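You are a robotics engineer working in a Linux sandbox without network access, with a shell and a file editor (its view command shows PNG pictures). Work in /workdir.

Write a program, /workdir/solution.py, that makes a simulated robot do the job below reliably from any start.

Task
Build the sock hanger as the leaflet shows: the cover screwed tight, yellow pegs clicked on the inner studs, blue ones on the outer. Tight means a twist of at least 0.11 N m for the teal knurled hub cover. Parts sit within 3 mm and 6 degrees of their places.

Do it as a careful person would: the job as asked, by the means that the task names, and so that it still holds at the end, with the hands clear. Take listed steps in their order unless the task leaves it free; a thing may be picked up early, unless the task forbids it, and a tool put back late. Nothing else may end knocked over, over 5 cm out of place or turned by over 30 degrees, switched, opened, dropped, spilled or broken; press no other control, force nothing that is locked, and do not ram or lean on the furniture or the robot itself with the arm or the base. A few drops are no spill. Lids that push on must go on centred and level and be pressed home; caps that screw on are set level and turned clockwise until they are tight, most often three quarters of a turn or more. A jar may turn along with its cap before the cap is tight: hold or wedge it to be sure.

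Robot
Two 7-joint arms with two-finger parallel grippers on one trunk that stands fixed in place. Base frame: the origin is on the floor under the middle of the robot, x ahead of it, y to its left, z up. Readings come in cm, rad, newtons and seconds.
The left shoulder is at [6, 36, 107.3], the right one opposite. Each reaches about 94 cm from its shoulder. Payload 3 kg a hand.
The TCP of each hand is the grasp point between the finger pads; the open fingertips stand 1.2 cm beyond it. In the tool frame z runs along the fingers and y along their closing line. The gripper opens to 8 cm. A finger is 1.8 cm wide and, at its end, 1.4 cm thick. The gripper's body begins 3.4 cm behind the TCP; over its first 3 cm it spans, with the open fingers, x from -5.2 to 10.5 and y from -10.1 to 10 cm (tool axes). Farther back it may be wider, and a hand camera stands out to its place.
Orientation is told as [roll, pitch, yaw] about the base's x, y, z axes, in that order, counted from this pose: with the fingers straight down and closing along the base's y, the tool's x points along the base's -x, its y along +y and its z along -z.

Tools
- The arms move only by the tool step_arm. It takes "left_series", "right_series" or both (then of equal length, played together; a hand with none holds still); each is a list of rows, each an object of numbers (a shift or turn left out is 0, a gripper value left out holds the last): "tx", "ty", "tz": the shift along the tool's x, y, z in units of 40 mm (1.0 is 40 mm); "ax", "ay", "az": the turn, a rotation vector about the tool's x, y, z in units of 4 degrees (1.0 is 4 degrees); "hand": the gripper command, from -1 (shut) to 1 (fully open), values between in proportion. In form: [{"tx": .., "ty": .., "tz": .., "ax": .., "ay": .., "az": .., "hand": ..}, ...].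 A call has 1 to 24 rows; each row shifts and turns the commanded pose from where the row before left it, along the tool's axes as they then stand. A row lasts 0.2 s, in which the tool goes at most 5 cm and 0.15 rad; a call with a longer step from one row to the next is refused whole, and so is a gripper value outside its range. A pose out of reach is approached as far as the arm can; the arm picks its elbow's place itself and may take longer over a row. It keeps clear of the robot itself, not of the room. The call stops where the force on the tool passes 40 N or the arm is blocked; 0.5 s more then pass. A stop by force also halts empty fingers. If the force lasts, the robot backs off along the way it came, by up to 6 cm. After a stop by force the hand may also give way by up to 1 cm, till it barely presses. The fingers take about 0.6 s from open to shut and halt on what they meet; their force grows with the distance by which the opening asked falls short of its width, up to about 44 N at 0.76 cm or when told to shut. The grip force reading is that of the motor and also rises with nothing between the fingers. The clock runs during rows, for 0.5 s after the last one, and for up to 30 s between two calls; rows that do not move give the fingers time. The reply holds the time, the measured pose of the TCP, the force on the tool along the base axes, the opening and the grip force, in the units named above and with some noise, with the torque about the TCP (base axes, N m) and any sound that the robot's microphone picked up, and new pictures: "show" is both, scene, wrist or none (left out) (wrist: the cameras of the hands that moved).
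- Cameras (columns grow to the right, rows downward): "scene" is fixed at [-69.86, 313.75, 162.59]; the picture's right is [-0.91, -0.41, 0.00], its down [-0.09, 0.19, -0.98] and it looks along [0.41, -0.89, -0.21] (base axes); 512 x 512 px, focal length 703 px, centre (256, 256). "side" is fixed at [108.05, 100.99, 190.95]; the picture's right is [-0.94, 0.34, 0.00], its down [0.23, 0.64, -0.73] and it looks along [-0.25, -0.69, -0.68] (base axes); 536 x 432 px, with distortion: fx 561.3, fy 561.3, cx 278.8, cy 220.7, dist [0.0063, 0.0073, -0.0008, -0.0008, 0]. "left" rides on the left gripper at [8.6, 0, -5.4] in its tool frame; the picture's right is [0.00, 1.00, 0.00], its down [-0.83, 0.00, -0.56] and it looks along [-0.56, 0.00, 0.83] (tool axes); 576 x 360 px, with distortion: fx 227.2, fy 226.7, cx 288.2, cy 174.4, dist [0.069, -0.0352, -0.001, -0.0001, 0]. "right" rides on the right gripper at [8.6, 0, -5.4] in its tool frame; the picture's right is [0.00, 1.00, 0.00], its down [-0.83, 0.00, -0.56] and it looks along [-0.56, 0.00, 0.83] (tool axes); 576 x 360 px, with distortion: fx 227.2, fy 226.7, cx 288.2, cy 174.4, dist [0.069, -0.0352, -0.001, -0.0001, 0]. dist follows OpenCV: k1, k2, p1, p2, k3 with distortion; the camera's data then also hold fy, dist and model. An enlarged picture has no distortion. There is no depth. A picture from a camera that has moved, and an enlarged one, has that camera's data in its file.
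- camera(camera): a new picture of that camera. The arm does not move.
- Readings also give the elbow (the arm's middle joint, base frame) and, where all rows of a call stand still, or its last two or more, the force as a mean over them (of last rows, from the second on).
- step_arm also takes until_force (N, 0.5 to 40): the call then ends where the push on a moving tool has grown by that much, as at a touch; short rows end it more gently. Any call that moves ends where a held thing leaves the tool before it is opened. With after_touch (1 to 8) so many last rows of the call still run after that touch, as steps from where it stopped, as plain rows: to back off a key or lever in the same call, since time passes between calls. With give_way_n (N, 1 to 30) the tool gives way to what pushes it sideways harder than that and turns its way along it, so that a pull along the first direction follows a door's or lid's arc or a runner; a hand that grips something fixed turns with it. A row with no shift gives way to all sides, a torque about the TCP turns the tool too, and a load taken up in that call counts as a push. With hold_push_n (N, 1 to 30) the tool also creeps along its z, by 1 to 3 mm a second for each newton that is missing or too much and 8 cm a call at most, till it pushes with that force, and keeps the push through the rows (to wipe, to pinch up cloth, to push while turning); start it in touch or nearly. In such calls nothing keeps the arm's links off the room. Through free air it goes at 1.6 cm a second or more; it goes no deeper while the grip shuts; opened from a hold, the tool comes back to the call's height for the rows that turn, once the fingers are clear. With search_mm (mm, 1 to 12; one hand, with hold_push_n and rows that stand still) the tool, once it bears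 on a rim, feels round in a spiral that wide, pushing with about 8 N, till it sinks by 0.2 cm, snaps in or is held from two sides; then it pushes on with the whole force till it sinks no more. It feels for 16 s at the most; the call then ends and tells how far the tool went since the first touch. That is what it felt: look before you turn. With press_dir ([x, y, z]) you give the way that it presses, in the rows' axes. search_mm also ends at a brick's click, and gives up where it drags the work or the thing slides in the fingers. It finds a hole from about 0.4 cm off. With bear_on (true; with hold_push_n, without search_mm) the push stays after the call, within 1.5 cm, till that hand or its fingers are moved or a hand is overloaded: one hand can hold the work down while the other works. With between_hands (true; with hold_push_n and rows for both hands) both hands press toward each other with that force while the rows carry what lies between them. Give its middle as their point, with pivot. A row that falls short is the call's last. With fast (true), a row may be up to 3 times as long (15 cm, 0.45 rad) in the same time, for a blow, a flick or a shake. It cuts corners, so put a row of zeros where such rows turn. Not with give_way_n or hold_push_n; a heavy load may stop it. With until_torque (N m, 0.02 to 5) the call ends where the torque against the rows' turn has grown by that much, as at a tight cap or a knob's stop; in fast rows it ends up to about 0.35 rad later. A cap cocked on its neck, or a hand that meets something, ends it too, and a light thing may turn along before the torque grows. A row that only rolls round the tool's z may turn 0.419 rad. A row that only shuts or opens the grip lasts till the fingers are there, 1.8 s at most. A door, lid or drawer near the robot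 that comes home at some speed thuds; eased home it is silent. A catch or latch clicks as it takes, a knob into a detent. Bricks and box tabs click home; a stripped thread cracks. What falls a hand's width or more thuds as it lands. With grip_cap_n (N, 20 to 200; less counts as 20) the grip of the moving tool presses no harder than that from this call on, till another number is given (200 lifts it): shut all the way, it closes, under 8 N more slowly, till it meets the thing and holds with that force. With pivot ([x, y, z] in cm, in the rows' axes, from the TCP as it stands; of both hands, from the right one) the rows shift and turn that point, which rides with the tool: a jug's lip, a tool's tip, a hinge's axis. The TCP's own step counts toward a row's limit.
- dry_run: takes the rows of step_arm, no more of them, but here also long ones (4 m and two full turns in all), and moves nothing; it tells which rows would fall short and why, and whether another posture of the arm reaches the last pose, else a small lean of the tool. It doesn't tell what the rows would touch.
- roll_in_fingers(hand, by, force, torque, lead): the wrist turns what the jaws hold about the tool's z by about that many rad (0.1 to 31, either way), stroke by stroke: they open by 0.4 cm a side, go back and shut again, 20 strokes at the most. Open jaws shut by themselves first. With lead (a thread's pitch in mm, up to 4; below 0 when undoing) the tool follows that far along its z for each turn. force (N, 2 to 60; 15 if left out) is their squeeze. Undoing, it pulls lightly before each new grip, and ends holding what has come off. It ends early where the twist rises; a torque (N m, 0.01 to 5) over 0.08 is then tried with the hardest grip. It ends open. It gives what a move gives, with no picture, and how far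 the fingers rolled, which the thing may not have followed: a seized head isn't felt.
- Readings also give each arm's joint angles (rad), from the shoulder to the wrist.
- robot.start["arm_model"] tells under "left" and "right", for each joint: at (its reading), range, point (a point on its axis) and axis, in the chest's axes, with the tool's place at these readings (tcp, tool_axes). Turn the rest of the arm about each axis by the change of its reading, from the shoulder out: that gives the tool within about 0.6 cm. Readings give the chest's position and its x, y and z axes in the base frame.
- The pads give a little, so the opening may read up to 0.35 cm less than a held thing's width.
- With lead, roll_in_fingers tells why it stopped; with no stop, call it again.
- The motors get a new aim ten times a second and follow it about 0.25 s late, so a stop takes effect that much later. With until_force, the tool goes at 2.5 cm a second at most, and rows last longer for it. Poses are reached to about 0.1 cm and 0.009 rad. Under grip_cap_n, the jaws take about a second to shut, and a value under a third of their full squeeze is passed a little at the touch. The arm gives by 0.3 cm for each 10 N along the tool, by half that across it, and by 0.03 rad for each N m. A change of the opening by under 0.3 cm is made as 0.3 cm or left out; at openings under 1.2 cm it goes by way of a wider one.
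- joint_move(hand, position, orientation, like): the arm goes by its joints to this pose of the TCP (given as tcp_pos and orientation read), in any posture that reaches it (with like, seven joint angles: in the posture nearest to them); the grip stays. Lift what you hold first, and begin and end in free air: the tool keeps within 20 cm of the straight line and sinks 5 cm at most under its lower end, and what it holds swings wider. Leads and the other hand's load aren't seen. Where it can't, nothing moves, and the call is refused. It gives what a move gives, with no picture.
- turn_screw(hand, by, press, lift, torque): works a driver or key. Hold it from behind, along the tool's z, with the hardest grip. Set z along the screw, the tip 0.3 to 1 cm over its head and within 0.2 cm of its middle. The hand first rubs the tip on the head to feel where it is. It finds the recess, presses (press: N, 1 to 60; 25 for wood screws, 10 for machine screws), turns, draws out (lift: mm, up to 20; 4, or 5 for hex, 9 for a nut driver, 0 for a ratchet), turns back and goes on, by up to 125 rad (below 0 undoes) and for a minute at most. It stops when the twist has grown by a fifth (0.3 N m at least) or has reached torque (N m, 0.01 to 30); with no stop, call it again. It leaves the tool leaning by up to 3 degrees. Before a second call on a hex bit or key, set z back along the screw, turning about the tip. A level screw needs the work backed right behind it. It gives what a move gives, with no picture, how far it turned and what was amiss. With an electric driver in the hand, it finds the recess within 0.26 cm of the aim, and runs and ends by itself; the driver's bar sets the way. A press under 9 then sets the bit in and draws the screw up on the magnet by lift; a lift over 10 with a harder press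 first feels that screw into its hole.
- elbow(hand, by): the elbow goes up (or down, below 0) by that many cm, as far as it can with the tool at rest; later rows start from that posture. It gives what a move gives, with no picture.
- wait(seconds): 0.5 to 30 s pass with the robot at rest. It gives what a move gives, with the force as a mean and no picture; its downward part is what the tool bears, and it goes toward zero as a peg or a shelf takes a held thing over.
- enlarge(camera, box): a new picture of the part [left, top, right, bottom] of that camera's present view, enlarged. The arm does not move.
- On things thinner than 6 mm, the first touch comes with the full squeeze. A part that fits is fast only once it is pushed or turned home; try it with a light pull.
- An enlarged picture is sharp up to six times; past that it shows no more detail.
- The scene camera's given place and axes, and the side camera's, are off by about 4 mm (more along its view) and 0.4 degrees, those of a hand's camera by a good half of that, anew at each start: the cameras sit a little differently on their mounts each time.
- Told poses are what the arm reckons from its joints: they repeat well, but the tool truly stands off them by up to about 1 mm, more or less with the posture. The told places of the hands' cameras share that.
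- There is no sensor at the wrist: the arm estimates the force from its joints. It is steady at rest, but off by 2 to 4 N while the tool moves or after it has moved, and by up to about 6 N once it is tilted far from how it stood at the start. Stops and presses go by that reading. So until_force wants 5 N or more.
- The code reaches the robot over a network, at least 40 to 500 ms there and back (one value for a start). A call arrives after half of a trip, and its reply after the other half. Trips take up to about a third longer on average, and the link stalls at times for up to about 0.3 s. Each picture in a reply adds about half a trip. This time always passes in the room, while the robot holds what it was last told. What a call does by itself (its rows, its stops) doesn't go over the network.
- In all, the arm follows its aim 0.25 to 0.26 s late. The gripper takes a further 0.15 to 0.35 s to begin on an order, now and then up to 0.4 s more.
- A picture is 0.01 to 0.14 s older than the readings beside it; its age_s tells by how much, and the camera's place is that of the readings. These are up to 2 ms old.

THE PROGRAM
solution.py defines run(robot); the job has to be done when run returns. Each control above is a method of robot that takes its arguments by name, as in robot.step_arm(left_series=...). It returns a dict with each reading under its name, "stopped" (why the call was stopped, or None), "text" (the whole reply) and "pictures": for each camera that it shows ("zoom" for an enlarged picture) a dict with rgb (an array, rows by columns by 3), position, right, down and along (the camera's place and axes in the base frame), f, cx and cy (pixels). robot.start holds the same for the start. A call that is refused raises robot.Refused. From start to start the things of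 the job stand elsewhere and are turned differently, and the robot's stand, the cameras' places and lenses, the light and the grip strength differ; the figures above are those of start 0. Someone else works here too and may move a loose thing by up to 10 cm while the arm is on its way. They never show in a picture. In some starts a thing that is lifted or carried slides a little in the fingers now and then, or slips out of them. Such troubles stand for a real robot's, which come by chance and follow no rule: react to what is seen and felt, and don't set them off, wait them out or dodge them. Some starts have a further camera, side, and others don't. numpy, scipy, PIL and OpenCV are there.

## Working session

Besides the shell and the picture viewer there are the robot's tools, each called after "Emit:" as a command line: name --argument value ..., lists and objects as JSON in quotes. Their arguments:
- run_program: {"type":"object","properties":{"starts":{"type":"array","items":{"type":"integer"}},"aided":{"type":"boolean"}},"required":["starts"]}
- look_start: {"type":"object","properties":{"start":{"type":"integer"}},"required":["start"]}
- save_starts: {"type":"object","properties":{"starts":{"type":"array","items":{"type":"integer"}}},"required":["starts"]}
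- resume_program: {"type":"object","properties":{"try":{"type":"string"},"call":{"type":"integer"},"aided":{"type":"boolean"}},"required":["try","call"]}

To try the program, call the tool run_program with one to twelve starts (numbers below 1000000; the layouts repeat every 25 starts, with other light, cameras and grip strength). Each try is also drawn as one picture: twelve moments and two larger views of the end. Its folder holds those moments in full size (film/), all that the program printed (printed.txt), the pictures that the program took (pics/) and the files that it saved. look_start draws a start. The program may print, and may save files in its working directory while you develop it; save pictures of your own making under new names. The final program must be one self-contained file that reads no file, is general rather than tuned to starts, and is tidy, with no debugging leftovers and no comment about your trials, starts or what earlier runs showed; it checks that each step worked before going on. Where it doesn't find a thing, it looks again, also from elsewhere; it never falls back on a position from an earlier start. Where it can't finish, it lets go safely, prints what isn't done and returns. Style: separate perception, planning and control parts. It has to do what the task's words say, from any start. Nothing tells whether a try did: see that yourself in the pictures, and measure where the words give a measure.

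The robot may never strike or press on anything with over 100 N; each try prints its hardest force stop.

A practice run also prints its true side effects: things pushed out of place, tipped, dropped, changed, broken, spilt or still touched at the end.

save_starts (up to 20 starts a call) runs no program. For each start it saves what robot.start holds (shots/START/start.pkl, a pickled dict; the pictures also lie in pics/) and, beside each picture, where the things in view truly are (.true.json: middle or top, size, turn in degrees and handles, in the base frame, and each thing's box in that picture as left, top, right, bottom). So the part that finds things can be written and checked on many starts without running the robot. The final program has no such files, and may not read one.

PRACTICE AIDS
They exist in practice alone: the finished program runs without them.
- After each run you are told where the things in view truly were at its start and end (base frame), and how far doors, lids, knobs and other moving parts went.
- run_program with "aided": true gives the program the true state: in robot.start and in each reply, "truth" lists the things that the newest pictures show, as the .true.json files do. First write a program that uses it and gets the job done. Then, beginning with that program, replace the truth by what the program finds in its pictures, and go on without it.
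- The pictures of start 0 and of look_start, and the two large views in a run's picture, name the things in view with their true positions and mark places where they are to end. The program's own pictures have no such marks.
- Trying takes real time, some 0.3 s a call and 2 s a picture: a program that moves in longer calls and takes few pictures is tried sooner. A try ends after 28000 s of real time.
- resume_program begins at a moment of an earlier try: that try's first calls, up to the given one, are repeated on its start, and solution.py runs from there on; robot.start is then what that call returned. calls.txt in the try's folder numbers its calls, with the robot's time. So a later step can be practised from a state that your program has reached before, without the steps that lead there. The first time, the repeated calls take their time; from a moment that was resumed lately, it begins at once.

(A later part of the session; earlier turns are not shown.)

```bash
cd /workdir; cat src/60_job.py; cat dev/dbg.py dev/mk.sh
```

```text
# ============================================================================
# The job
# ============================================================================


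class Assembly(Handler):
    """The steps of the leaflet, each checked before the next one begins."""

    PATIENCE = 14
    STROKE, FINAL_STROKE, LIGHT_PUSH, FIRM_PUSH = 5.1, 2.62, 12.0, 28.0

    def __init__(self, robot):
        super().__init__(robot)
        self.sited = self.tight = self.inspected = False

    def next_step(self):
        bench, (left, right) = self.bench, self.rig.hands
        if not self.sited:
            return self.site_hub
        for hand in (right, left):
            if not hand.calibrated:
                return functools.partial(self.calibrate, hand)
        if bench.vacant("arm"):
            return self.fit_arm
        if bench.vacant("cover"):
            return self.fit_cover
        if not self.tight:
            return self.tighten
        for colour in STUDS:
            if bench.vacant(colour):
                return functools.partial(self.fit_peg, colour)
        return None if self.inspected else self.inspect

    def work(self):
        """Goes on till the hanger is built; returns the last mishap if it has to give up."""
        mishap = None
        for _ in range(self.PATIENCE):
            try:
                self.recover()
                for step in iter(self.next_step, None):
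                    step()
                return None
            except Mishap as error:
                mishap = error
                print(f"Starting over from what is done: {error}.")
        return mishap

    def recover(self):
        """Frees the hands and finds out how everything lies."""
        for hand in self.rig.hands:
            if hand.load and (hand.load.thing is self.bench.hub or hand.width < 0.5 * hand.load.grip.width):
                self.let_go(hand)
        self.take_stock()
        for hand in self.rig.hands:
            if hand.load:
                self.make_way(hand)
                spots = free_spots(self.bench, hand, hand.load.thing, self.bench.hub.pose)
                spots = [spot[0] for spot in spots if hand.reach.strain(hand.tool_for(spot[0])) < math.inf]
                if not spots:
                    raise Mishap("there is no room to put a part down")
                self.put_down(hand, spots[0])
        left, right = (hand.reach for hand in self.rig.hands)
        if site_cost(self.bench, left, right, self.bench.hub.pose, standing_room(self.bench)) == math.inf:
            self.sited = False

    def finish(self):
        for hand in self.rig.hands:
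            if hand.load:
                hand.move(shifted(hand.pose, z=self.bench.table - hand.position[2]), step=1, until_force=8)
                self.let_go(hand)
            self.park(hand)

    def undone(self):
        names = {"arm": "arms", "cover": "cover", "yellow": "yellow pegs", "blue": "blue pegs"}
        items = [f"{name} ({len(self.bench.vacant(kind))} missing)" for kind, name in names.items() if self.bench.vacant(kind)]
        return items + ["tightening the cover"] * (not self.tight) + ["the last check"] * (not self.inspected)

    # Step 1: the hub

    def clear(self, points, site):
        """Sets aside the loose things that lie under these points."""
        for thing in list(self.bench.loose):
            if not Terrain(self.bench, [thing], 0.8).bare(points) and not self.set_aside(thing, site):
                raise Mishap(f"the {thing.kind} part is in the way and cannot be moved")

    def site_hub(self):
        site = plan_site(self.bench, self.rig.left.reach, self.rig.right.reach)
        if site is None:
            raise Mishap("there is no room for the hanger")
        self.move_hanger(site)
        self.sited = True

    def move_hanger(self, goal):
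        """Brings the hub with all that is on it to another pose, just clear of the table."""
        bench, hub = self.bench, self.bench.hub
        own = apply(inverse(hub.pose), footprint([hub] + bench.fitted()))
        turn, shift = wrap(yaw_of(goal) - yaw_of(hub.pose)), goal[:3, 3] - hub.pose[:3, 3]
        way = [shifted(hub.pose @ flat_frame(0, 0, 0, t * turn), *(t * shift)) for t in np.linspace(0, 1, 25)]
        self.clear(np.vstack([apply(pose, own) for pose in (way if bench.filled else [goal])]), goal)

        def replan():
            terrain = Terrain(bench, bench.others(), 0.4)
            grips = CARRY_GRIPS["hub"] if bench.vacant("cover") else HANGER_GRIPS
            hands = self.rig.hands if bench.vacant("cover") else [self.rig.right]
            return plan_transfer(hands, hub, grips, [(goal, 0.0, None)], terrain, terrain)

        plan = replan()
        if plan is None:
            raise Mishap("the hub cannot be moved")
        hand = self.take(plan, replan).hand
        goal = shifted(goal, z=hub.pose[2, 3] - goal[2, 3])
        if bench.filled:
            moved = hand.move(shifted(hand.pose, z=0.3), hand.tool_for(shifted(goal, z=0.3)), hand.tool_for(goal), step=1.5)
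            hub.pose = shifted(hand.load_pose, z=goal[2, 3] - hand.load_pose[2, 3])
            self.let_go(hand, self.HOVER)
            if not moved:
                raise Mishap("the hanger was stopped on its way")
            hub.pose = goal
            self.locate(hub, hand.close_up(hub.corners, 0.9))
        else:
            self.put_down(hand, goal)

    # Step 2: the arms

    def take_part(self, kind):
        """Takes the loose part that is easiest to fit; returns the plan, or None if none can go straight to its place."""
        hand = self.fitter(kind)
        if not self.bench.supply(kind):
            raise Mishap(f"no {kind} part is to be seen")
        plan = cheapest(plan_fitting(self.bench, hand, thing) for thing in self.bench.supply(kind))
        return plan and self.take(plan, lambda: plan_fitting(self.bench, hand, plan.thing))

    def fetch(self, things):
        """Lays the first of these things that can be moved at a better place."""
        if not any(self.set_aside(thing, self.bench.hub.pose) for thing in things):
            raise Mishap("no part can be brought within reach")

    def fit_arm(self):
        bench, hub = self.bench, self.bench.hub
        plan = self.take_part("arm")
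        if plan is None:
            near = [thing for thing in bench.loose if distance_to(thing, hub.middle) < STAR_RADIUS + 1]
            return self.fetch(near + sorted(bench.supply("arm"), key=lambda arm: arm.middle[0]))
        hand, spoke = plan.hand, plan.spoke
        self.travel(hand, hand.tool_for(shifted(bench.seat("arm", spoke), z=1.35)))
        for _ in range(4):
            view = hand.close_up(np.vstack([hub.corners, apply(hand.load_pose, (2, 0, 1))]), 0)
            self.locate(hub, view, self.locate_load(hand, view))
            if inverse(hand.load.held)[0, 3] < HUB_RADIUS - PIN_CIRCLE + FINGER_HALF + 0.05:
                raise Mishap("the arm is held too near its hole")
            if self.drop_on_pin(hand, bench.seat("arm", spoke)):
                break
        else:
            raise Mishap("the arm does not go onto its pin")
        self.let_go(hand, 4)
        arm = Thing("arm", bench.seat("arm", spoke))
        view = hand.close_up(np.vstack([hub.corners, arm.corners]), 0)
        self.locate(hub, view, [(ARM, arm.pose)])
        self.check_seat(arm, spoke, view, (0.3, 0.3, 0.3, 0.02, 0.05, 0.05))

    def drop_on_pin(self, hand, seat):
        """Lowers the held arm onto its pin; if it stays on top, lifts it again and says so."""
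        hand.settle(shifted(seat, z=1.1))
        start = hand.load_pose[2, 3] - seat[2, 3]
        hand.nudge(z=0.55 - start, step=1)
        self.check_grip(hand)
        if hand.load_pose[2, 3] - seat[2, 3] > 0.76:
            hand.nudge(z=0.8, step=1)
            return False
        hand.nudge(z=-0.52, step=0.3)
        return True

    def check_seat(self, thing, spoke, view, sigma):
        """Marks a place as filled if the picture shows the part sitting in it."""
        fit = fit_pose(thing.shape, thing.pose, [view], sigma, blockers=self.bench.blockers(thing))
        distance, angle = gap(self.bench.seat(thing.kind, spoke) if thing.kind == "arm" else thing.pose, fit.pose)
        if fit.support < 0.5 or distance > 0.3 or angle > 0.1:
            raise Mishap(f"the {thing.kind} part does not sit in its place")
        self.bench.filled.add((thing.kind, spoke))

    # Step 3: the cover

    def stroke_start(self, hand, point):
        """The tool's pose at a point, with the wrist wound back for a long clockwise turn."""
        return tool_pose(point, hand.reach.middle_yaw(point) + self.STROKE / 2)

    def fit_cover(self):
        bench, hub = self.bench, self.bench.hub
        plan = self.take_part("cover")
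        if plan is None:
            return self.fetch(bench.supply("cover"))
        hand = plan.hand
        tool = self.stroke_start(hand, hub.pose[:3, 3] + (5.3 + KNOB_HOLD) * UP)
        self.travel(hand, shifted(tool, *(5 * heading(tool_angles(tool)[0]))))
        view = hand.close_up(np.vstack([hub.corners, hand.load_pose[:3, 3]]), 0)
        self.locate(hub, view, self.locate_load(hand, view))
        top = flat_frame(*hub.pose[:3, 3] + (POST_TOP + 0.3) * UP, yaw_of(hand.load_pose))
        hand.move(hand.tool_for(shifted(top, z=1)))
        hand.settle(top)
        hand.nudge(z=THREAD_START - 0.15 - (hand.load_pose[2, 3] - hub.pose[2, 3]), step=0.4)
        self.check_grip(hand)
        if hand.load_pose[2, 3] - hub.pose[2, 3] > THREAD_START + 0.35:
            hand.nudge(z=2)
            raise Mishap("the cover does not go onto the post")
        bench.filled.add(("cover", 0))
        self.screw(hand, self.STROKE, self.LIGHT_PUSH)

    def screw(self, hand, angle, push):
        """One clockwise stroke while pressing down, which holds the hub fast on the table; then lets go."""
        hand.roll(angle, 0.22, hold_push_n=push, until_torque=0.6)
        hand.nudge(z=max(hand.push - 2, 0) / 20)
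        self.let_go(hand, 1.2)

    def tighten(self):
        """Screws the cover down till it drags the hub round against a firm press on the table."""
        bench, hub, hand = self.bench, self.bench.hub, self.rig.right
        self.clear(footprint([Thing("arm", hub.pose @ flat_frame(0, 0, 0, yaw) @ spoke_frame(0))
                              for yaw in np.radians(np.arange(0, 360, 5))]), hub.pose)
        self.make_way(hand)
        firm = False
        for _ in range(12):
            self.travel(hand, self.stroke_start(hand, hub.pose[:3, 3] + (THREAD_START + KNOB_HOLD + 2.2) * UP), 4.6)
            view, before = hand.close_up(hub.corners, 0.5), yaw_of(hub.pose)
            cover = self.locate_screwed(view)
            height = cover.pose[2, 3] - hub.pose[2, 3] - ARM_SIDE
            if firm and height < 0.08 and abs(wrap(yaw_of(hub.pose) - before, math.pi / 3)) > 0.2:
                self.tight = True
                return self.take_stock()
            firm = height < 1.2 * THREAD_PITCH * self.FINAL_STROKE / (2 * math.pi) + 0.03
            left = (height - 0.05) / THREAD_PITCH * 2 * math.pi
            cover.pose = frame(cover.pose[:3, 3])
            self.close_on(hand, cover, knob_grip(tool_angles(hand.pose)[0]))
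            self.screw(hand, self.FINAL_STROKE if firm else min(left, self.STROKE), self.FIRM_PUSH if firm else self.LIGHT_PUSH)
        raise Mishap("the cover does not get tight")

    def locate_screwed(self, view):
        """Finds the cover on its post, and the hub with its arms under it."""
        hub = self.bench.hub
        start = shifted(frame(hub.pose[:3, 3]), z=(ARM_SIDE + THREAD_START) / 2)
        start = search_pose(COVER, start, view, (0.9, 0.9, 0.3, 0, 0, 0), 0.15)
        fit = fit_pose(COVER, start, [view], (0.3, 0.3, 0.4, 0.005, 0.005, 0))
        if fit.support < 0.55:
            raise Mishap("the cover is not on the post")
        blockers = [(COVER, fit.pose)]
        start = flat_frame(*fit.pose[:2, 3], hub.pose[2, 3], yaw_of(hub.pose))
        start = search_pose(STAR, start, view, (0, 0, 0, 0, 0, math.pi / 6), 0.08, blockers)
        hub.pose = fit_pose(STAR, start, [view], (0.1, 0.1, 0.1, 0, 0, 0.2), blockers=blockers).pose
        return Thing("cover", fit.pose)

    # Steps 4 and 5: the pegs

    def fit_peg(self, colour):
        bench, hand = self.bench, self.fitter(colour)
        plan = self.take_part(colour)
        if plan is None:
            angle = plan_turn(bench, hand.reach, colour)
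            return self.move_hanger(bench.hub.pose @ flat_frame(0, 0, 0, angle))
        arm = Thing("arm", bench.seat("arm", plan.spoke))
        on_arm = inverse(arm.pose) @ plan.goal
        self.travel(hand, hand.tool_for(shifted(plan.goal, z=2.2)))
        for _ in range(4):
            around = apply(arm.pose @ on_arm, box(-3.5, 3.5, -1, 1, -ARM_SIDE, 0))
            view = hand.close_up(np.vstack([apply(hand.load_pose, PEG.corners), around]))
            self.locate(arm, view, self.locate_load(hand, view))
            if self.snap_on(hand, arm.pose @ on_arm):
                break
        else:
            raise Mishap("the peg does not click onto its stud")
        self.let_go(hand)
        peg = Thing(colour, arm.pose @ on_arm)
        self.check_seat(peg, plan.spoke, hand.close_up(peg.corners, 1.0), (0.3, 0.3, 0.3, 0.05, 0.05, 0.1))

    def snap_on(self, hand, seat):
        """Presses the held peg onto its stud till it clicks; if it does not, lifts it again and says so."""
        hand.settle(shifted(seat, z=1.2))
        aim = hand.load_pose[2, 3] - seat[2, 3]
        for depth in np.arange(-0.35, -1.4, -0.15):
            hand.nudge(z=depth - aim, step=0.25)
            aim, clicked = depth, self.rig.heard("snap")
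            if clicked or hand.push > 26:
                break
        hand.nudge(z=hand.load_pose[2, 3] - seat[2, 3] - aim)
        self.check_grip(hand)
        if not clicked:
            hand.move(hand.tool_for(shifted(seat, z=2.2)), step=1)
        return clicked

    # The last check

    def inspect(self):
        self.inspected = True


def run(robot):
    job = Assembly(robot)
    mishap = job.work()
    job.finish()
    print(f"Not done: {', '.join(job.undone())} ({mishap})." if mishap else "The sock hanger is built.")

# ---- dev logging ----
import time as _time, traceback as _tb
np.set_printoptions(precision=2,suppress=True,linewidth=200)
def xyyaw(p): return np.array([*p[:3,3],np.degrees(yaw_of(p))])
def tw(p): return np.concatenate([p[:3,3],np.degrees(rotvec(p[:3,:3]))])
_KNOWN=('t:','left_','right_','chest','left joints','right joints')
def extra(r): return ' | '.join(l for l in r['text'].split('\n') if not l.startswith(_KNOWN))
_log=open('log.txt','w'); _print=print; _S={'n':0,'t':0,'rig':None}
def log(*a): _print(*a,file=_log,flush=True)
def print(*a): log('!!',_S['n'],_S['t'],*a)
_names={id(HUB):'hub',id(ARM):'arm',id(COVER):'cover',id(PEG):'peg',id(STAR):'star',id(BOARD):'board'}
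def dump(view,items,tag='',blockers=()):
    sc=1.5
    im=cv2.resize(view.rgb[...,::-1],None,fx=sc,fy=sc,interpolation=cv2.INTER_CUBIC)
    for sh,pose in items:
        p=sh.trace(view,pose,blockers,spacing=5)[2]
        for u in view.project(apply(pose,p)):
            cv2.circle(im,tuple(((u+0.5)*sc*8-4).round().astype(int)),7,(0,0,255),-1,cv2.LINE_AA,3)
    cv2.imwrite('ov%04d_%s.jpg'%(_S['n'],tag),im)
_call=Rig.call
def _logged_call(self,name,**a):
    r=_call(self,name,**a); _S['n']+=1; _S['t']=r.get('t'); _S['rig']=self
    if name not in ('camera','enlarge'):
        for h in self.hands:
            if f'{h.side}_series' in a or a.get('hand')==h.side:
                log(f"    {_S['n']} t={r['t']} {h.side[0]}{len(a.get(h.side+'_series',[]))} p={h.position} a={np.array(tool_angles(h.pose))} F={np.array(h.read('force'))} Mz={h.read('moment')[2]} w={h.width}",extra(r))
    return r
Rig.call=_logged_call
_sfit=Sighting.fit
def _logged_fit(self,shape,pose,view,blockers=()):
    f=_sfit(self,shape,pose,view,blockers); held=self in HELD.values()
    log(f"  FIT {_S['n']} {'held' if held else 'rest'} {_names[id(shape)]} s={f.support:.2f} n={f.count} at={xyyaw(f.pose)} d={tw(inverse(pose)@f.pose)}")
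    if f.support<0.72: dump(view,[(shape,f.pose)],_names[id(shape)],blockers)
    return f
Sighting.fit=_logged_fit
def _wrap(cls,name,after=None):
    f=getattr(cls,name)
    def g(self,*a,**k):
        log(f"> {name} {_S['n']} t={_S['t']}",*[x if isinstance(x,(str,int,float)) else getattr(x,'side',getattr(x,'kind','')) for x in a])
        r=f(self,*a,**k)
        if after: after(self,r,*a)
        return r
    setattr(cls,name,g)
def _stock(self,r,*a):
    b=self.bench; log('  STOCK table',round(b.table,2),'hub',xyyaw(b.hub.pose),'board',b.board and xyyaw(b.board.pose),'edge',b.top[:,0].min().round(1),'backdrop',MAP_POINTS[b.backdrop>0][:,0].min() if b.backdrop.any() else None)
    log('   ',' '.join(f"{t.kind[0]}{np.array([*t.middle[:2],math.degrees(yaw_of(t.pose))]).round(1)}" for t in b.loose))
_wrap(Handler,'take_stock',_stock)
_wrap(Handler,'calibrate',lambda s,r,h:log('  MOUNT',h.side,(h.mount*[1,1,1,100,100,100]).round(3).tolist(),'bias',h.bias,'hub',xyyaw(s.bench.hub.pose)))
_wrap(Handler,'take',lambda s,r,*a:log('  TOOK',r.thing.kind,r.hand.side,'spoke',r.spoke,'grip',np.array([*r.grip.pose[:3,3],*tool_angles(r.grip.pose)]),'goal',xyyaw(r.goal),'cost',round(r.cost,2)))
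for _n in ('set_aside','put_down'): _wrap(Handler,_n)
for _n in ('site_hub','move_hanger','fit_arm','fit_cover','tighten','screw','fit_peg','inspect','recover','finish'): _wrap(Assembly,_n)
_cs=Assembly.check_seat
def _logged_seat(self,thing,spoke,view,sigma):
    f=fit_pose(thing.shape,thing.pose,[view],sigma,blockers=self.bench.blockers(thing))
    log(f"  SEAT {_S['n']} {thing.kind} {spoke} s={f.support:.2f}",tw(inverse(self.bench.seat('arm',spoke) if thing.kind=='arm' else thing.pose)@f.pose))
    try: return _cs(self,thing,spoke,view,sigma)
    except Mishap: dump(view,[(thing.shape,f.pose)],'seat'); raise
Assembly.check_seat=_logged_seat
_ls=Assembly.locate_screwed
def _logged_screwed(self,view):
    c=_ls(self,view); log(f"  SCREWED {_S['n']} cover",c.pose[:3,3],'hub',xyyaw(self.bench.hub.pose),'h',round(c.pose[2,3]-self.bench.hub.pose[2,3],3)); dump(view,[(COVER,c.pose),(STAR,self.bench.hub.pose)],'screwed'); return c
Assembly.locate_screwed=_logged_screwed
_run=run
def run(robot):
    try: _run(robot)
    except Exception: log(_tb.format_exc()); raise
#!/bin/bash
# mk.sh experiment.py : build solution.py from src + dbg + experiment
cd /workdir; cat src/*.py dev/dbg.py "$@" > solution.py; python3 -m py_compile solution.py
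```

```bash
cd /workdir; dev/mk.sh; wc -l solution.py
```

```text
1803 solution.py
```

Emit:
run_program --starts '[203,207,212]'

```text
start 203: the program ran to its end; ended at 817 s after 466 calls; force stops 1, the hardest at 40 N; side effects: none; picture: runs/018_start203/film.png
truly, at the start (base frame, cm): teal hanger hub middle [68.4, -0.1, 75.3], turned -88.0 degrees; white hanger arm middle [59.3, 22.8, 75.1], turned -68.0 degrees; white hanger arm middle [66.8, 26.3, 75.1], turned -95.0 degrees; white hanger arm middle [71.6, 29.3, 75.1], turned -93.0 degrees; white hanger arm middle [75.0, 31.0, 75.1], turned -90.0 degrees; white hanger arm middle [93.0, 25.2, 75.1], turned -68.0 degrees; white hanger arm middle [85.6, 26.6, 75.1], turned -75.0 degrees; teal knurled hub cover middle [59.8, -22.3, 75.0], turned -105.0 degrees; yellow hanger peg middle [77.0, -13.4, 78.0], turned -110.0 degrees; yellow hanger peg middle [76.9, -29.3, 78.0], turned -110.0 degrees; yellow hanger peg middle [73.5, -22.7, 78.0], turned -110.0 degrees; yellow hanger peg middle [80.4, -20.0, 78.0], turned -110.0 degrees; yellow hanger peg middle [85.6, -21.9, 78.0], turned -110.0 degrees; yellow hanger peg middle [83.8, -26.6, 78.0], turned -110.0 degrees; blue hanger peg middle [75.2, -18.1, 78.0], turned -110.0 degrees; blue hanger peg middle [71.8, -27.4, 78.0], turned -110.0 degrees
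truly, at the end (base frame, cm): teal hanger hub middle [76.2, 10.7, 75.3], turned -73.0 degrees; white hanger arm middle [74.7, 0.9, 75.1], turned -69.0 degrees; white hanger arm middle [65.9, 2.6, 75.1], turned -129.0 degrees; white hanger arm middle [63.0, 11.1, 75.1], turned 171.0 degrees; white hanger arm middle [80.6, 7.7, 75.1], turned -9.0 degrees; white hanger arm middle [68.9, 17.9, 75.1], turned 111.0 degrees; white hanger arm middle [77.7, 16.2, 75.1], turned 51.0 degrees; teal knurled hub cover middle [71.8, 9.4, 76.4], turned 101.0 degrees; yellow hanger peg middle [77.0, -13.4, 78.0], turned -110.0 degrees; yellow hanger peg middle [76.9, -29.3, 78.0], turned -110.0 degrees; yellow hanger peg middle [73.5, -22.7, 78.0], turned -110.0 degrees; yellow hanger peg middle [80.4, -20.0, 78.0], turned -110.0 degrees; yellow hanger peg middle [85.6, -21.9, 78.0], turned -110.0 degrees; yellow hanger peg middle [83.8, -26.6, 78.0], turned -110.0 degrees; blue hanger peg middle [75.2, -18.1, 78.0], turned -110.0 degrees; blue hanger peg middle [71.8, -27.4, 78.0], turned -110.0 degrees

start 207: the program ran to its end; ended at 856 s after 412 calls; force stops 1, the hardest at 40 N; side effects: none; picture: runs/018_start207/film.png
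truly, at the start (base frame, cm): teal hanger hub middle [77.6, 4.7, 75.3], turned -82.0 degrees; white hanger arm middle [59.1, 26.3, 75.1], turned -87.0 degrees; white hanger arm middle [65.5, 20.0, 75.1], turned -107.0 degrees; white hanger arm middle [71.0, 33.4, 75.1], turned -91.0 degrees; white hanger arm middle [74.5, 33.4, 75.1], turned -89.0 degrees; white hanger arm middle [91.3, 28.2, 75.1], turned -83.0 degrees; white hanger arm middle [79.7, 24.3, 75.1], turned -74.0 degrees; teal knurled hub cover middle [59.9, -22.2, 75.0], turned -69.0 degrees; yellow hanger peg middle [72.4, -17.7, 78.0], turned -88.0 degrees; yellow hanger peg middle [78.4, -32.5, 78.0], turned -88.0 degrees; yellow hanger peg middle [72.7, -27.7, 78.0], turned -88.0 degrees; yellow hanger peg middle [78.0, -22.5, 78.0], turned -88.0 degrees; yellow hanger peg middle [83.5, -22.3, 78.0], turned -88.0 degrees; yellow hanger peg middle [83.7, -27.3, 78.0], turned -88.0 degrees; blue hanger peg middle [72.5, -22.7, 78.0], turned -88.0 degrees; blue hanger peg middle [72.9, -32.7, 78.0], turned -88.0 degrees
truly, at the end (base frame, cm): teal hanger hub middle [64.2, 6.8, 75.3], turned 56.0 degrees; white hanger arm middle [72.8, 11.9, 75.1], turned 60.0 degrees; white hanger arm middle [77.0, 3.9, 75.1], turned 0.0 degrees; white hanger arm middle [59.0, 4.6, 75.1], turned 180.0 degrees; white hanger arm middle [72.2, -3.8, 75.1], turned -61.0 degrees; white hanger arm middle [63.2, -3.4, 75.1], turned -120.0 degrees; white hanger arm middle [64.0, 12.3, 75.1], turned 117.0 degrees; teal knurled hub cover middle [68.0, 4.2, 76.4], turned 107.0 degrees; yellow hanger peg middle [64.1, 12.1, 78.6], turned 117.0 degrees; yellow hanger peg middle [76.8, 3.9, 78.6], turned -180.0 degrees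; yellow hanger peg middle [72.1, -3.6, 78.6], turned 119.0 degrees; yellow hanger peg middle [72.7, 11.7, 78.6], turned 59.0 degrees; yellow hanger peg middle [63.3, -3.2, 78.6], turned 60.0 degrees; yellow hanger peg middle [59.2, 4.6, 78.6], turned 180.0 degrees; blue hanger peg middle [74.9, -8.7, 78.6], turned 119.0 degrees; blue hanger peg middle [75.6, 16.7, 78.6], turned 60.0 degrees

start 212: the program ran to its end; ended at 1418 s after 836 calls; force stops 0; side effects: none; picture: runs/018_start212/film.png
truly, at the start (base frame, cm): teal hanger hub middle [73.0, 4.2, 75.3], turned -79.0 degrees; white hanger arm middle [57.3, 30.8, 75.1], turned -83.0 degrees; white hanger arm middle [64.4, 22.1, 75.1], turned -104.0 degrees; white hanger arm middle [71.1, 29.8, 75.1], turned -86.0 degrees; white hanger arm middle [77.0, 29.5, 75.1], turned -86.0 degrees; white hanger arm middle [80.8, 22.2, 75.1], turned -87.0 degrees; white hanger arm middle [87.8, 31.4, 75.1], turned -68.0 degrees; teal knurled hub cover middle [62.5, -22.8, 75.0], turned -86.0 degrees; yellow hanger peg middle [71.6, -10.1, 78.0], turned -86.0 degrees; yellow hanger peg middle [78.2, -24.7, 78.0], turned -86.0 degrees; yellow hanger peg middle [72.3, -20.1, 78.0], turned -86.0 degrees; yellow hanger peg middle [77.5, -14.7, 78.0], turned -86.0 degrees; yellow hanger peg middle [83.0, -14.3, 78.0], turned -86.0 degrees; yellow hanger peg middle [83.3, -19.3, 78.0], turned -86.0 degrees; blue hanger peg middle [72.0, -15.1, 78.0], turned -86.0 degrees; blue hanger peg middle [72.7, -25.1, 78.0], turned -86.0 degrees
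truly, at the end (base frame, cm): teal hanger hub middle [67.4, 6.1, 75.3], turned 175.0 degrees; white hanger arm middle [72.7, 18.3, 75.1], turned 59.0 degrees; white hanger arm middle [63.7, 18.7, 75.1], turned 119.0 degrees; white hanger arm middle [58.8, 11.2, 75.1], turned 179.0 degrees; white hanger arm middle [62.6, 3.3, 75.1], turned -125.0 degrees; white hanger arm middle [71.9, 2.7, 75.1], turned -61.0 degrees; white hanger arm middle [76.8, 10.2, 75.1], turned -1.0 degrees; teal knurled hub cover middle [67.8, 10.7, 76.4], turned -101.0 degrees; yellow hanger peg middle [71.6, -10.1, 78.0], turned -86.0 degrees; yellow hanger peg middle [72.9, -3.6, 77.2], turned -70.0 degrees; yellow hanger peg middle [66.7, -21.1, 77.2], turned -86.0 degrees; yellow hanger peg middle [77.5, -14.7, 78.0], turned -86.0 degrees; yellow hanger peg middle [83.0, -14.3, 78.0], turned -86.0 degrees; yellow hanger peg middle [83.3, -19.3, 78.0], turned -86.0 degrees; blue hanger peg middle [72.0, -15.1, 78.0], turned -86.0 degrees; blue hanger peg middle [72.7, -25.1, 78.0], turned -86.0 degrees
```

```bash
cd /workdir; for s in 203 207 212; do echo == $s; grep -E '^!!|STOCK|MOUNT|SCREWED' runs/018_start$s/log.txt | cut -c1-200; done
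```

```text
== 203
  STOCK table 73.73 hub [ 63.89  -0.39  73.73 -28.04] board [ 79.6  -22.3   73.73  69.75] edge 49.3 backdrop 101.0
  MOUNT right [-0.02, 0.138, -0.426, -0.041, -0.018, -0.003] bias [0. 0. 0.] hub [ 69.22   6.92  74.01 -29.99]
  MOUNT left [-0.024, 0.034, -0.054, 0.096, 0.033, 0.028] bias [0.   0.   0.09] hub [ 69.29   6.81  74.01 -29.91]
!! 50 None Starting over from what is done: the arm part is not where it was.
  STOCK table 74.01 hub [ 69.25   6.89  74.01 -30.62] board [ 79.44 -22.31  74.01  69.59] edge 51.8 backdrop 100.2
!! 138 None Starting over from what is done: the arm part is not where it was.
  STOCK table 74.01 hub [ 69.28   6.83  74.01 -28.86] board [ 79.44 -22.31  74.01  69.63] edge 51.4 backdrop 100.2
  SCREWED 197 cover [69.15  7.07 75.9 ] hub [ 69.17   7.03  73.98 -83.92] h 1.919
  SCREWED 206 cover [69.29  7.21 75.72] hub [ 69.31   7.17  73.98 -85.28] h 1.745
  SCREWED 215 cover [69.39  7.3  75.57] hub [ 69.4    7.26  73.95 -86.3 ] h 1.619
  SCREWED 224 cover [69.59  7.36 75.45] hub [  69.59    7.33   73.96 -110.87] h 1.494
  SCREWED 232 cover [69.79  7.53 75.45] hub [  69.81    7.49   73.92 -132.89] h 1.528
  SCREWED 240 cover [69.97  7.67 75.47] hub [  69.97    7.63   73.95 -161.13] h 1.521
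  SCREWED 248 cover [70.27  7.96 75.47] hub [ 70.27   7.92  73.95 177.09] h 1.515
  SCREWED 256 cover [70.5   8.17 75.47] hub [ 70.52   8.12  73.95 160.08] h 1.526
  SCREWED 264 cover [70.66  8.48 75.44] hub [ 70.66   8.46  73.96 136.94] h 1.477
  SCREWED 272 cover [70.91  8.75 75.47] hub [ 70.91   8.72  73.94 118.88] h 1.527
  SCREWED 280 cover [71.08  8.9  75.45] hub [71.09  8.87 73.97 93.51] h 1.483
  SCREWED 288 cover [71.25  9.01 75.47] hub [71.26  8.97 73.96 75.1 ] h 1.508
!! 294 547.2 Starting over from what is done: the cover does not get tight.
  STOCK table 74.01 hub [ 71.85   9.32  74.01 -13.77] board [ 79.45 -22.27  74.01  69.61] edge 51.8 backdrop 100.2
!! 322 598.3 Starting over from what is done: the hub part is not in the jaws.
  STOCK table 74.01 hub [ 71.78   9.3   74.01 -12.59] board [ 79.44 -22.31  74.01  69.56] edge 51.8 backdrop 100.4
!! 337 621.7 Starting over from what is done: the robot refused a call: the rows must be a list of 1 to 24 entries.
  STOCK table 74.01 hub [ 71.84   9.27  74.01 -11.15] board [ 79.44 -22.33  74.01  69.54] edge 51.8 backdrop 101.0
!! 350 642.8 Starting over from what is done: the robot refused a call: the rows must be a list of 1 to 24 entries.
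  STOCK table 74.01 hub [ 71.82   9.34  74.01 -11.97] board [ 79.44 -22.3   74.01  69.58] edge 51.8 backdrop 100.80000000000001
!! 363 664.1 Starting over from what is done: the robot refused a call: the rows must be a list of 1 to 24 entries.
  STOCK table 74.01 hub [ 71.8    9.32  74.01 -12.69] board [ 79.42 -22.33  74.01  69.54] edge 51.8 backdrop 100.80000000000001
!! 376 684.5 Starting over from what is done: the robot refused a call: the rows must be a list of 1 to 24 entries.
  STOCK table 74.01 hub [ 71.8    9.35  74.01 -12.31] board [ 79.44 -22.28  74.01  69.6 ] edge 51.8 backdrop 100.6
!! 389 706.4 Starting over from what is done: the robot refused a call: the rows must be a list of 1 to 24 entries.
  STOCK table 74.01 hub [ 71.83   9.33  74.01 -11.48] board [ 79.47 -22.32  74.01  69.57] edge 51.8 backdrop 100.80000000000001
!! 402 726.5 Starting over from what is done: the robot refused a call: the rows must be a list of 1 to 24 entries.
  STOCK table 74.01 hub [ 71.8    9.34  74.01 -11.76] board [ 79.43 -22.29  74.01  69.61] edge 51.8 backdrop 100.6
!! 415 747.0 Starting over from what is done: the robot refused a call: the rows must be a list of 1 to 24 entries.
  STOCK table 74.01 hub [ 71.81   9.35  74.01 -12.35] board [ 79.44 -22.29  74.01  69.59] edge 51.8 backdrop 100.80000000000001
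!! 428 768.3 Starting over from what is done: the robot refused a call: the rows must be a list of 1 to 24 entries.
  STOCK table 74.01 hub [ 71.79   9.3   74.01 -10.92] board [ 79.44 -22.31  74.01  69.56] edge 51.8 backdrop 100.6
!! 441 790.4 Starting over from what is done: the robot refused a call: the rows must be a list of 1 to 24 entries.
  STOCK table 74.01 hub [ 71.78   9.34  74.01 -13.  ] board [ 79.46 -22.3   74.01  69.58] edge 51.8 backdrop 100.80000000000001
!! 454 812.0 Starting over from what is done: the robot refused a call: the rows must be a list of 1 to 24 entries.
!! 456 816.5 Not done: yellow pegs (6 missing), blue pegs (6 missing), tightening the cover, the last check (the robot refused a call: the rows must be a list of 1 to 24 entries).
== 207
  STOCK table 73.94 hub [ 72.75   4.2   73.94 -22.09] board [ 78.05 -24.86  73.94  92.6 ] edge 51.8 backdrop 99.80000000000001
  MOUNT right [-0.011, -0.049, -0.078, -0.01, 0.1, 0.101] bias [0. 0. 0.] hub [ 67.23   2.98  73.99 -34.38]
  MOUNT left [-0.041, -0.186, -0.27, 0.025, -0.038, -0.028] bias [0.   0.   0.07] hub [ 67.32   2.93  73.99 -34.82]
!! 135 None Starting over from what is done: the cover part is not where it was.
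  STOCK table 73.99 hub [ 67.14   3.06  73.99 -35.28] board [ 78.08 -24.9   73.99  92.49] edge 51.8 backdrop 100.0
  SCREWED 162 cover [67.31  3.12 75.89] hub [ 67.31   3.1   73.97 -34.56] h 1.917
  SCREWED 171 cover [67.48  3.16 75.74] hub [ 67.48   3.15  74.   -35.23] h 1.738
  SCREWED 180 cover [67.6   3.21 75.56] hub [ 67.6    3.2   74.   -35.78] h 1.565
  SCREWED 189 cover [67.83  3.35 75.45] hub [ 67.83   3.34  74.01 -39.37] h 1.44
  SCREWED 197 cover [68.13  3.74 75.44] hub [ 68.13   3.74  74.   -47.2 ] h 1.446
  SCREWED 205 cover [67.8   4.06 75.45] hub [ 67.8    4.04  73.96 -59.58] h 1.488
  SCREWED 213 cover [67.89  4.25 75.43] hub [ 67.89   4.25  73.98 -77.7 ] h 1.456
  STOCK table 73.99 hub [ 67.86   4.25  73.99 -78.2 ] board [ 78.08 -24.92  73.99  92.52] edge 51.8 backdrop 97.6
!! 412 856.2 The sock hanger is built.
== 212
  STOCK table 73.81 hub [ 68.49   3.2   73.81 -19.43] board [ 77.48 -17.22  73.81  93.72] edge 51.8 backdrop 95.80000000000001
  MOUNT right [0.029, -0.178, -0.431, -0.062, -0.082, -0.045] bias [0. 0. 0.] hub [ 67.35  10.08  74.11 -29.93]
  MOUNT left [-0.197, -0.004, -0.46, 0.013, -0.073, -0.024] bias [0.   0.   0.13] hub [ 67.51  10.01  74.11 -29.68]
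!! 133 209.4 Starting over from what is done: the arm does not go onto its pin.
  STOCK table 74.11 hub [ 67.5   10.05  74.11 -31.66] board [ 77.66 -17.21  74.11  93.75] edge 52.0 backdrop 95.80000000000001
  SCREWED 180 cover [67.32 10.15 75.98] hub [ 67.34  10.14  74.13 -29.79] h 1.858
  SCREWED 189 cover [67.36 10.23 75.83] hub [ 67.38  10.22  74.13 -30.18] h 1.7
  SCREWED 198 cover [67.41 10.28 75.67] hub [ 67.43  10.28  74.13 -30.47] h 1.542
  SCREWED 206 cover [67.52 10.51 75.56] hub [ 67.54  10.5   74.13 -31.37] h 1.43
  SCREWED 214 cover [67.73 10.7  75.57] hub [67.74 10.67 74.1  -3.8 ] h 1.477
  STOCK table 74.11 hub [  67.83   10.6    74.11 -125.99] board [ 77.6  -17.14  74.11  93.91] edge 51.8 backdrop 98.0
!! 262 465.8 Starting over from what is done: the robot refused a call: the rows must be a list of 1 to 24 entries.
  STOCK table 74.11 hub [  67.89   10.73   74.11 -125.87] board [ 77.45 -17.06  74.11  93.84] edge 52.0 backdrop 95.80000000000001
!! 287 503.0 Starting over from what is done: the robot refused a call: the rows must be a list of 1 to 24 entries.
  STOCK table 74.11 hub [  67.87   10.73   74.11 -125.85] board [ 77.49 -17.05  74.11  93.85] edge 52.0 backdrop 95.80000000000001
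!! 312 539.7 Starting over from what is done: the robot refused a call: the rows must be a list of 1 to 24 entries.
  STOCK table 74.11 hub [  67.85   10.64   74.11 -124.73] board [ 77.45 -17.13  74.11  93.9 ] edge 51.8 backdrop 95.80000000000001
!! 350 605.2 Starting over from what is done: the robot refused a call: the rows must be a list of 1 to 24 entries.
  STOCK table 74.11 hub [  67.89   10.68   74.11 -125.06] board [ 77.44 -17.03  74.11  93.87] edge 51.8 backdrop 98.2
!! 402 693.9 Starting over from what is done: the robot refused a call: the rows must be a list of 1 to 24 entries.
  STOCK table 74.11 hub [  67.83   10.67   74.11 -125.05] board [ 77.45 -17.04  74.11  93.89] edge 51.8 backdrop 98.0
!! 454 782.7 Starting over from what is done: the robot refused a call: the rows must be a list of 1 to 24 entries.
  STOCK table 74.11 hub [  67.85   10.69   74.11 -124.73] board [ 77.45 -17.11  74.11  93.86] edge 51.8 backdrop 98.0
!! 506 872.9 Starting over from what is done: the robot refused a call: the rows must be a list of 1 to 24 entries.
  STOCK table 74.11 hub [  67.78   10.78   74.11 -124.92] board [ 77.44 -17.03  74.11  93.82] edge 51.8 backdrop 98.0
!! 558 966.0 Starting over from what is done: the robot refused a call: the rows must be a list of 1 to 24 entries.
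  STOCK table 74.11 hub [  67.83   10.72   74.11 -124.91] board [ 77.46 -17.08  74.11  93.85] edge 51.8 backdrop 98.0
!! 610 1056.1 Starting over from what is done: the robot refused a call: the rows must be a list of 1 to 24 entries.
  STOCK table 74.11 hub [  67.8    10.71   74.11 -124.88] board [ 77.43 -17.01  74.11  93.92] edge 51.8 backdrop 98.0
!! 662 1144.0 Starting over from what is done: the robot refused a call: the rows must be a list of 1 to 24 entries.
  STOCK table 74.11 hub [  67.86   10.71   74.11 -124.94] board [ 77.45 -17.03  74.11  93.87] edge 51.8 backdrop 98.2
!! 714 1232.8 Starting over from what is done: the robot refused a call: the rows must be a list of 1 to 24 entries.
  STOCK table 74.11 hub [  67.84   10.73   74.11 -125.2 ] board [ 77.44 -17.05  74.11  93.79] edge 51.8 backdrop 98.2
!! 766 1320.9 Starting over from what is done: the robot refused a call: the rows must be a list of 1 to 24 entries.
  STOCK table 74.11 hub [  67.84   10.7    74.11 -125.13] board [ 77.47 -17.06  74.11  93.86] edge 51.8 backdrop 98.2
!! 818 1406.8 Starting over from what is done: the robot refused a call: the rows must be a list of 1 to 24 entries.
!! 823 1417.9 Not done: yellow pegs (6 missing), blue pegs (6 missing), the last check (the robot refused a call: the rows must be a list of 1 to 24 entries).
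```

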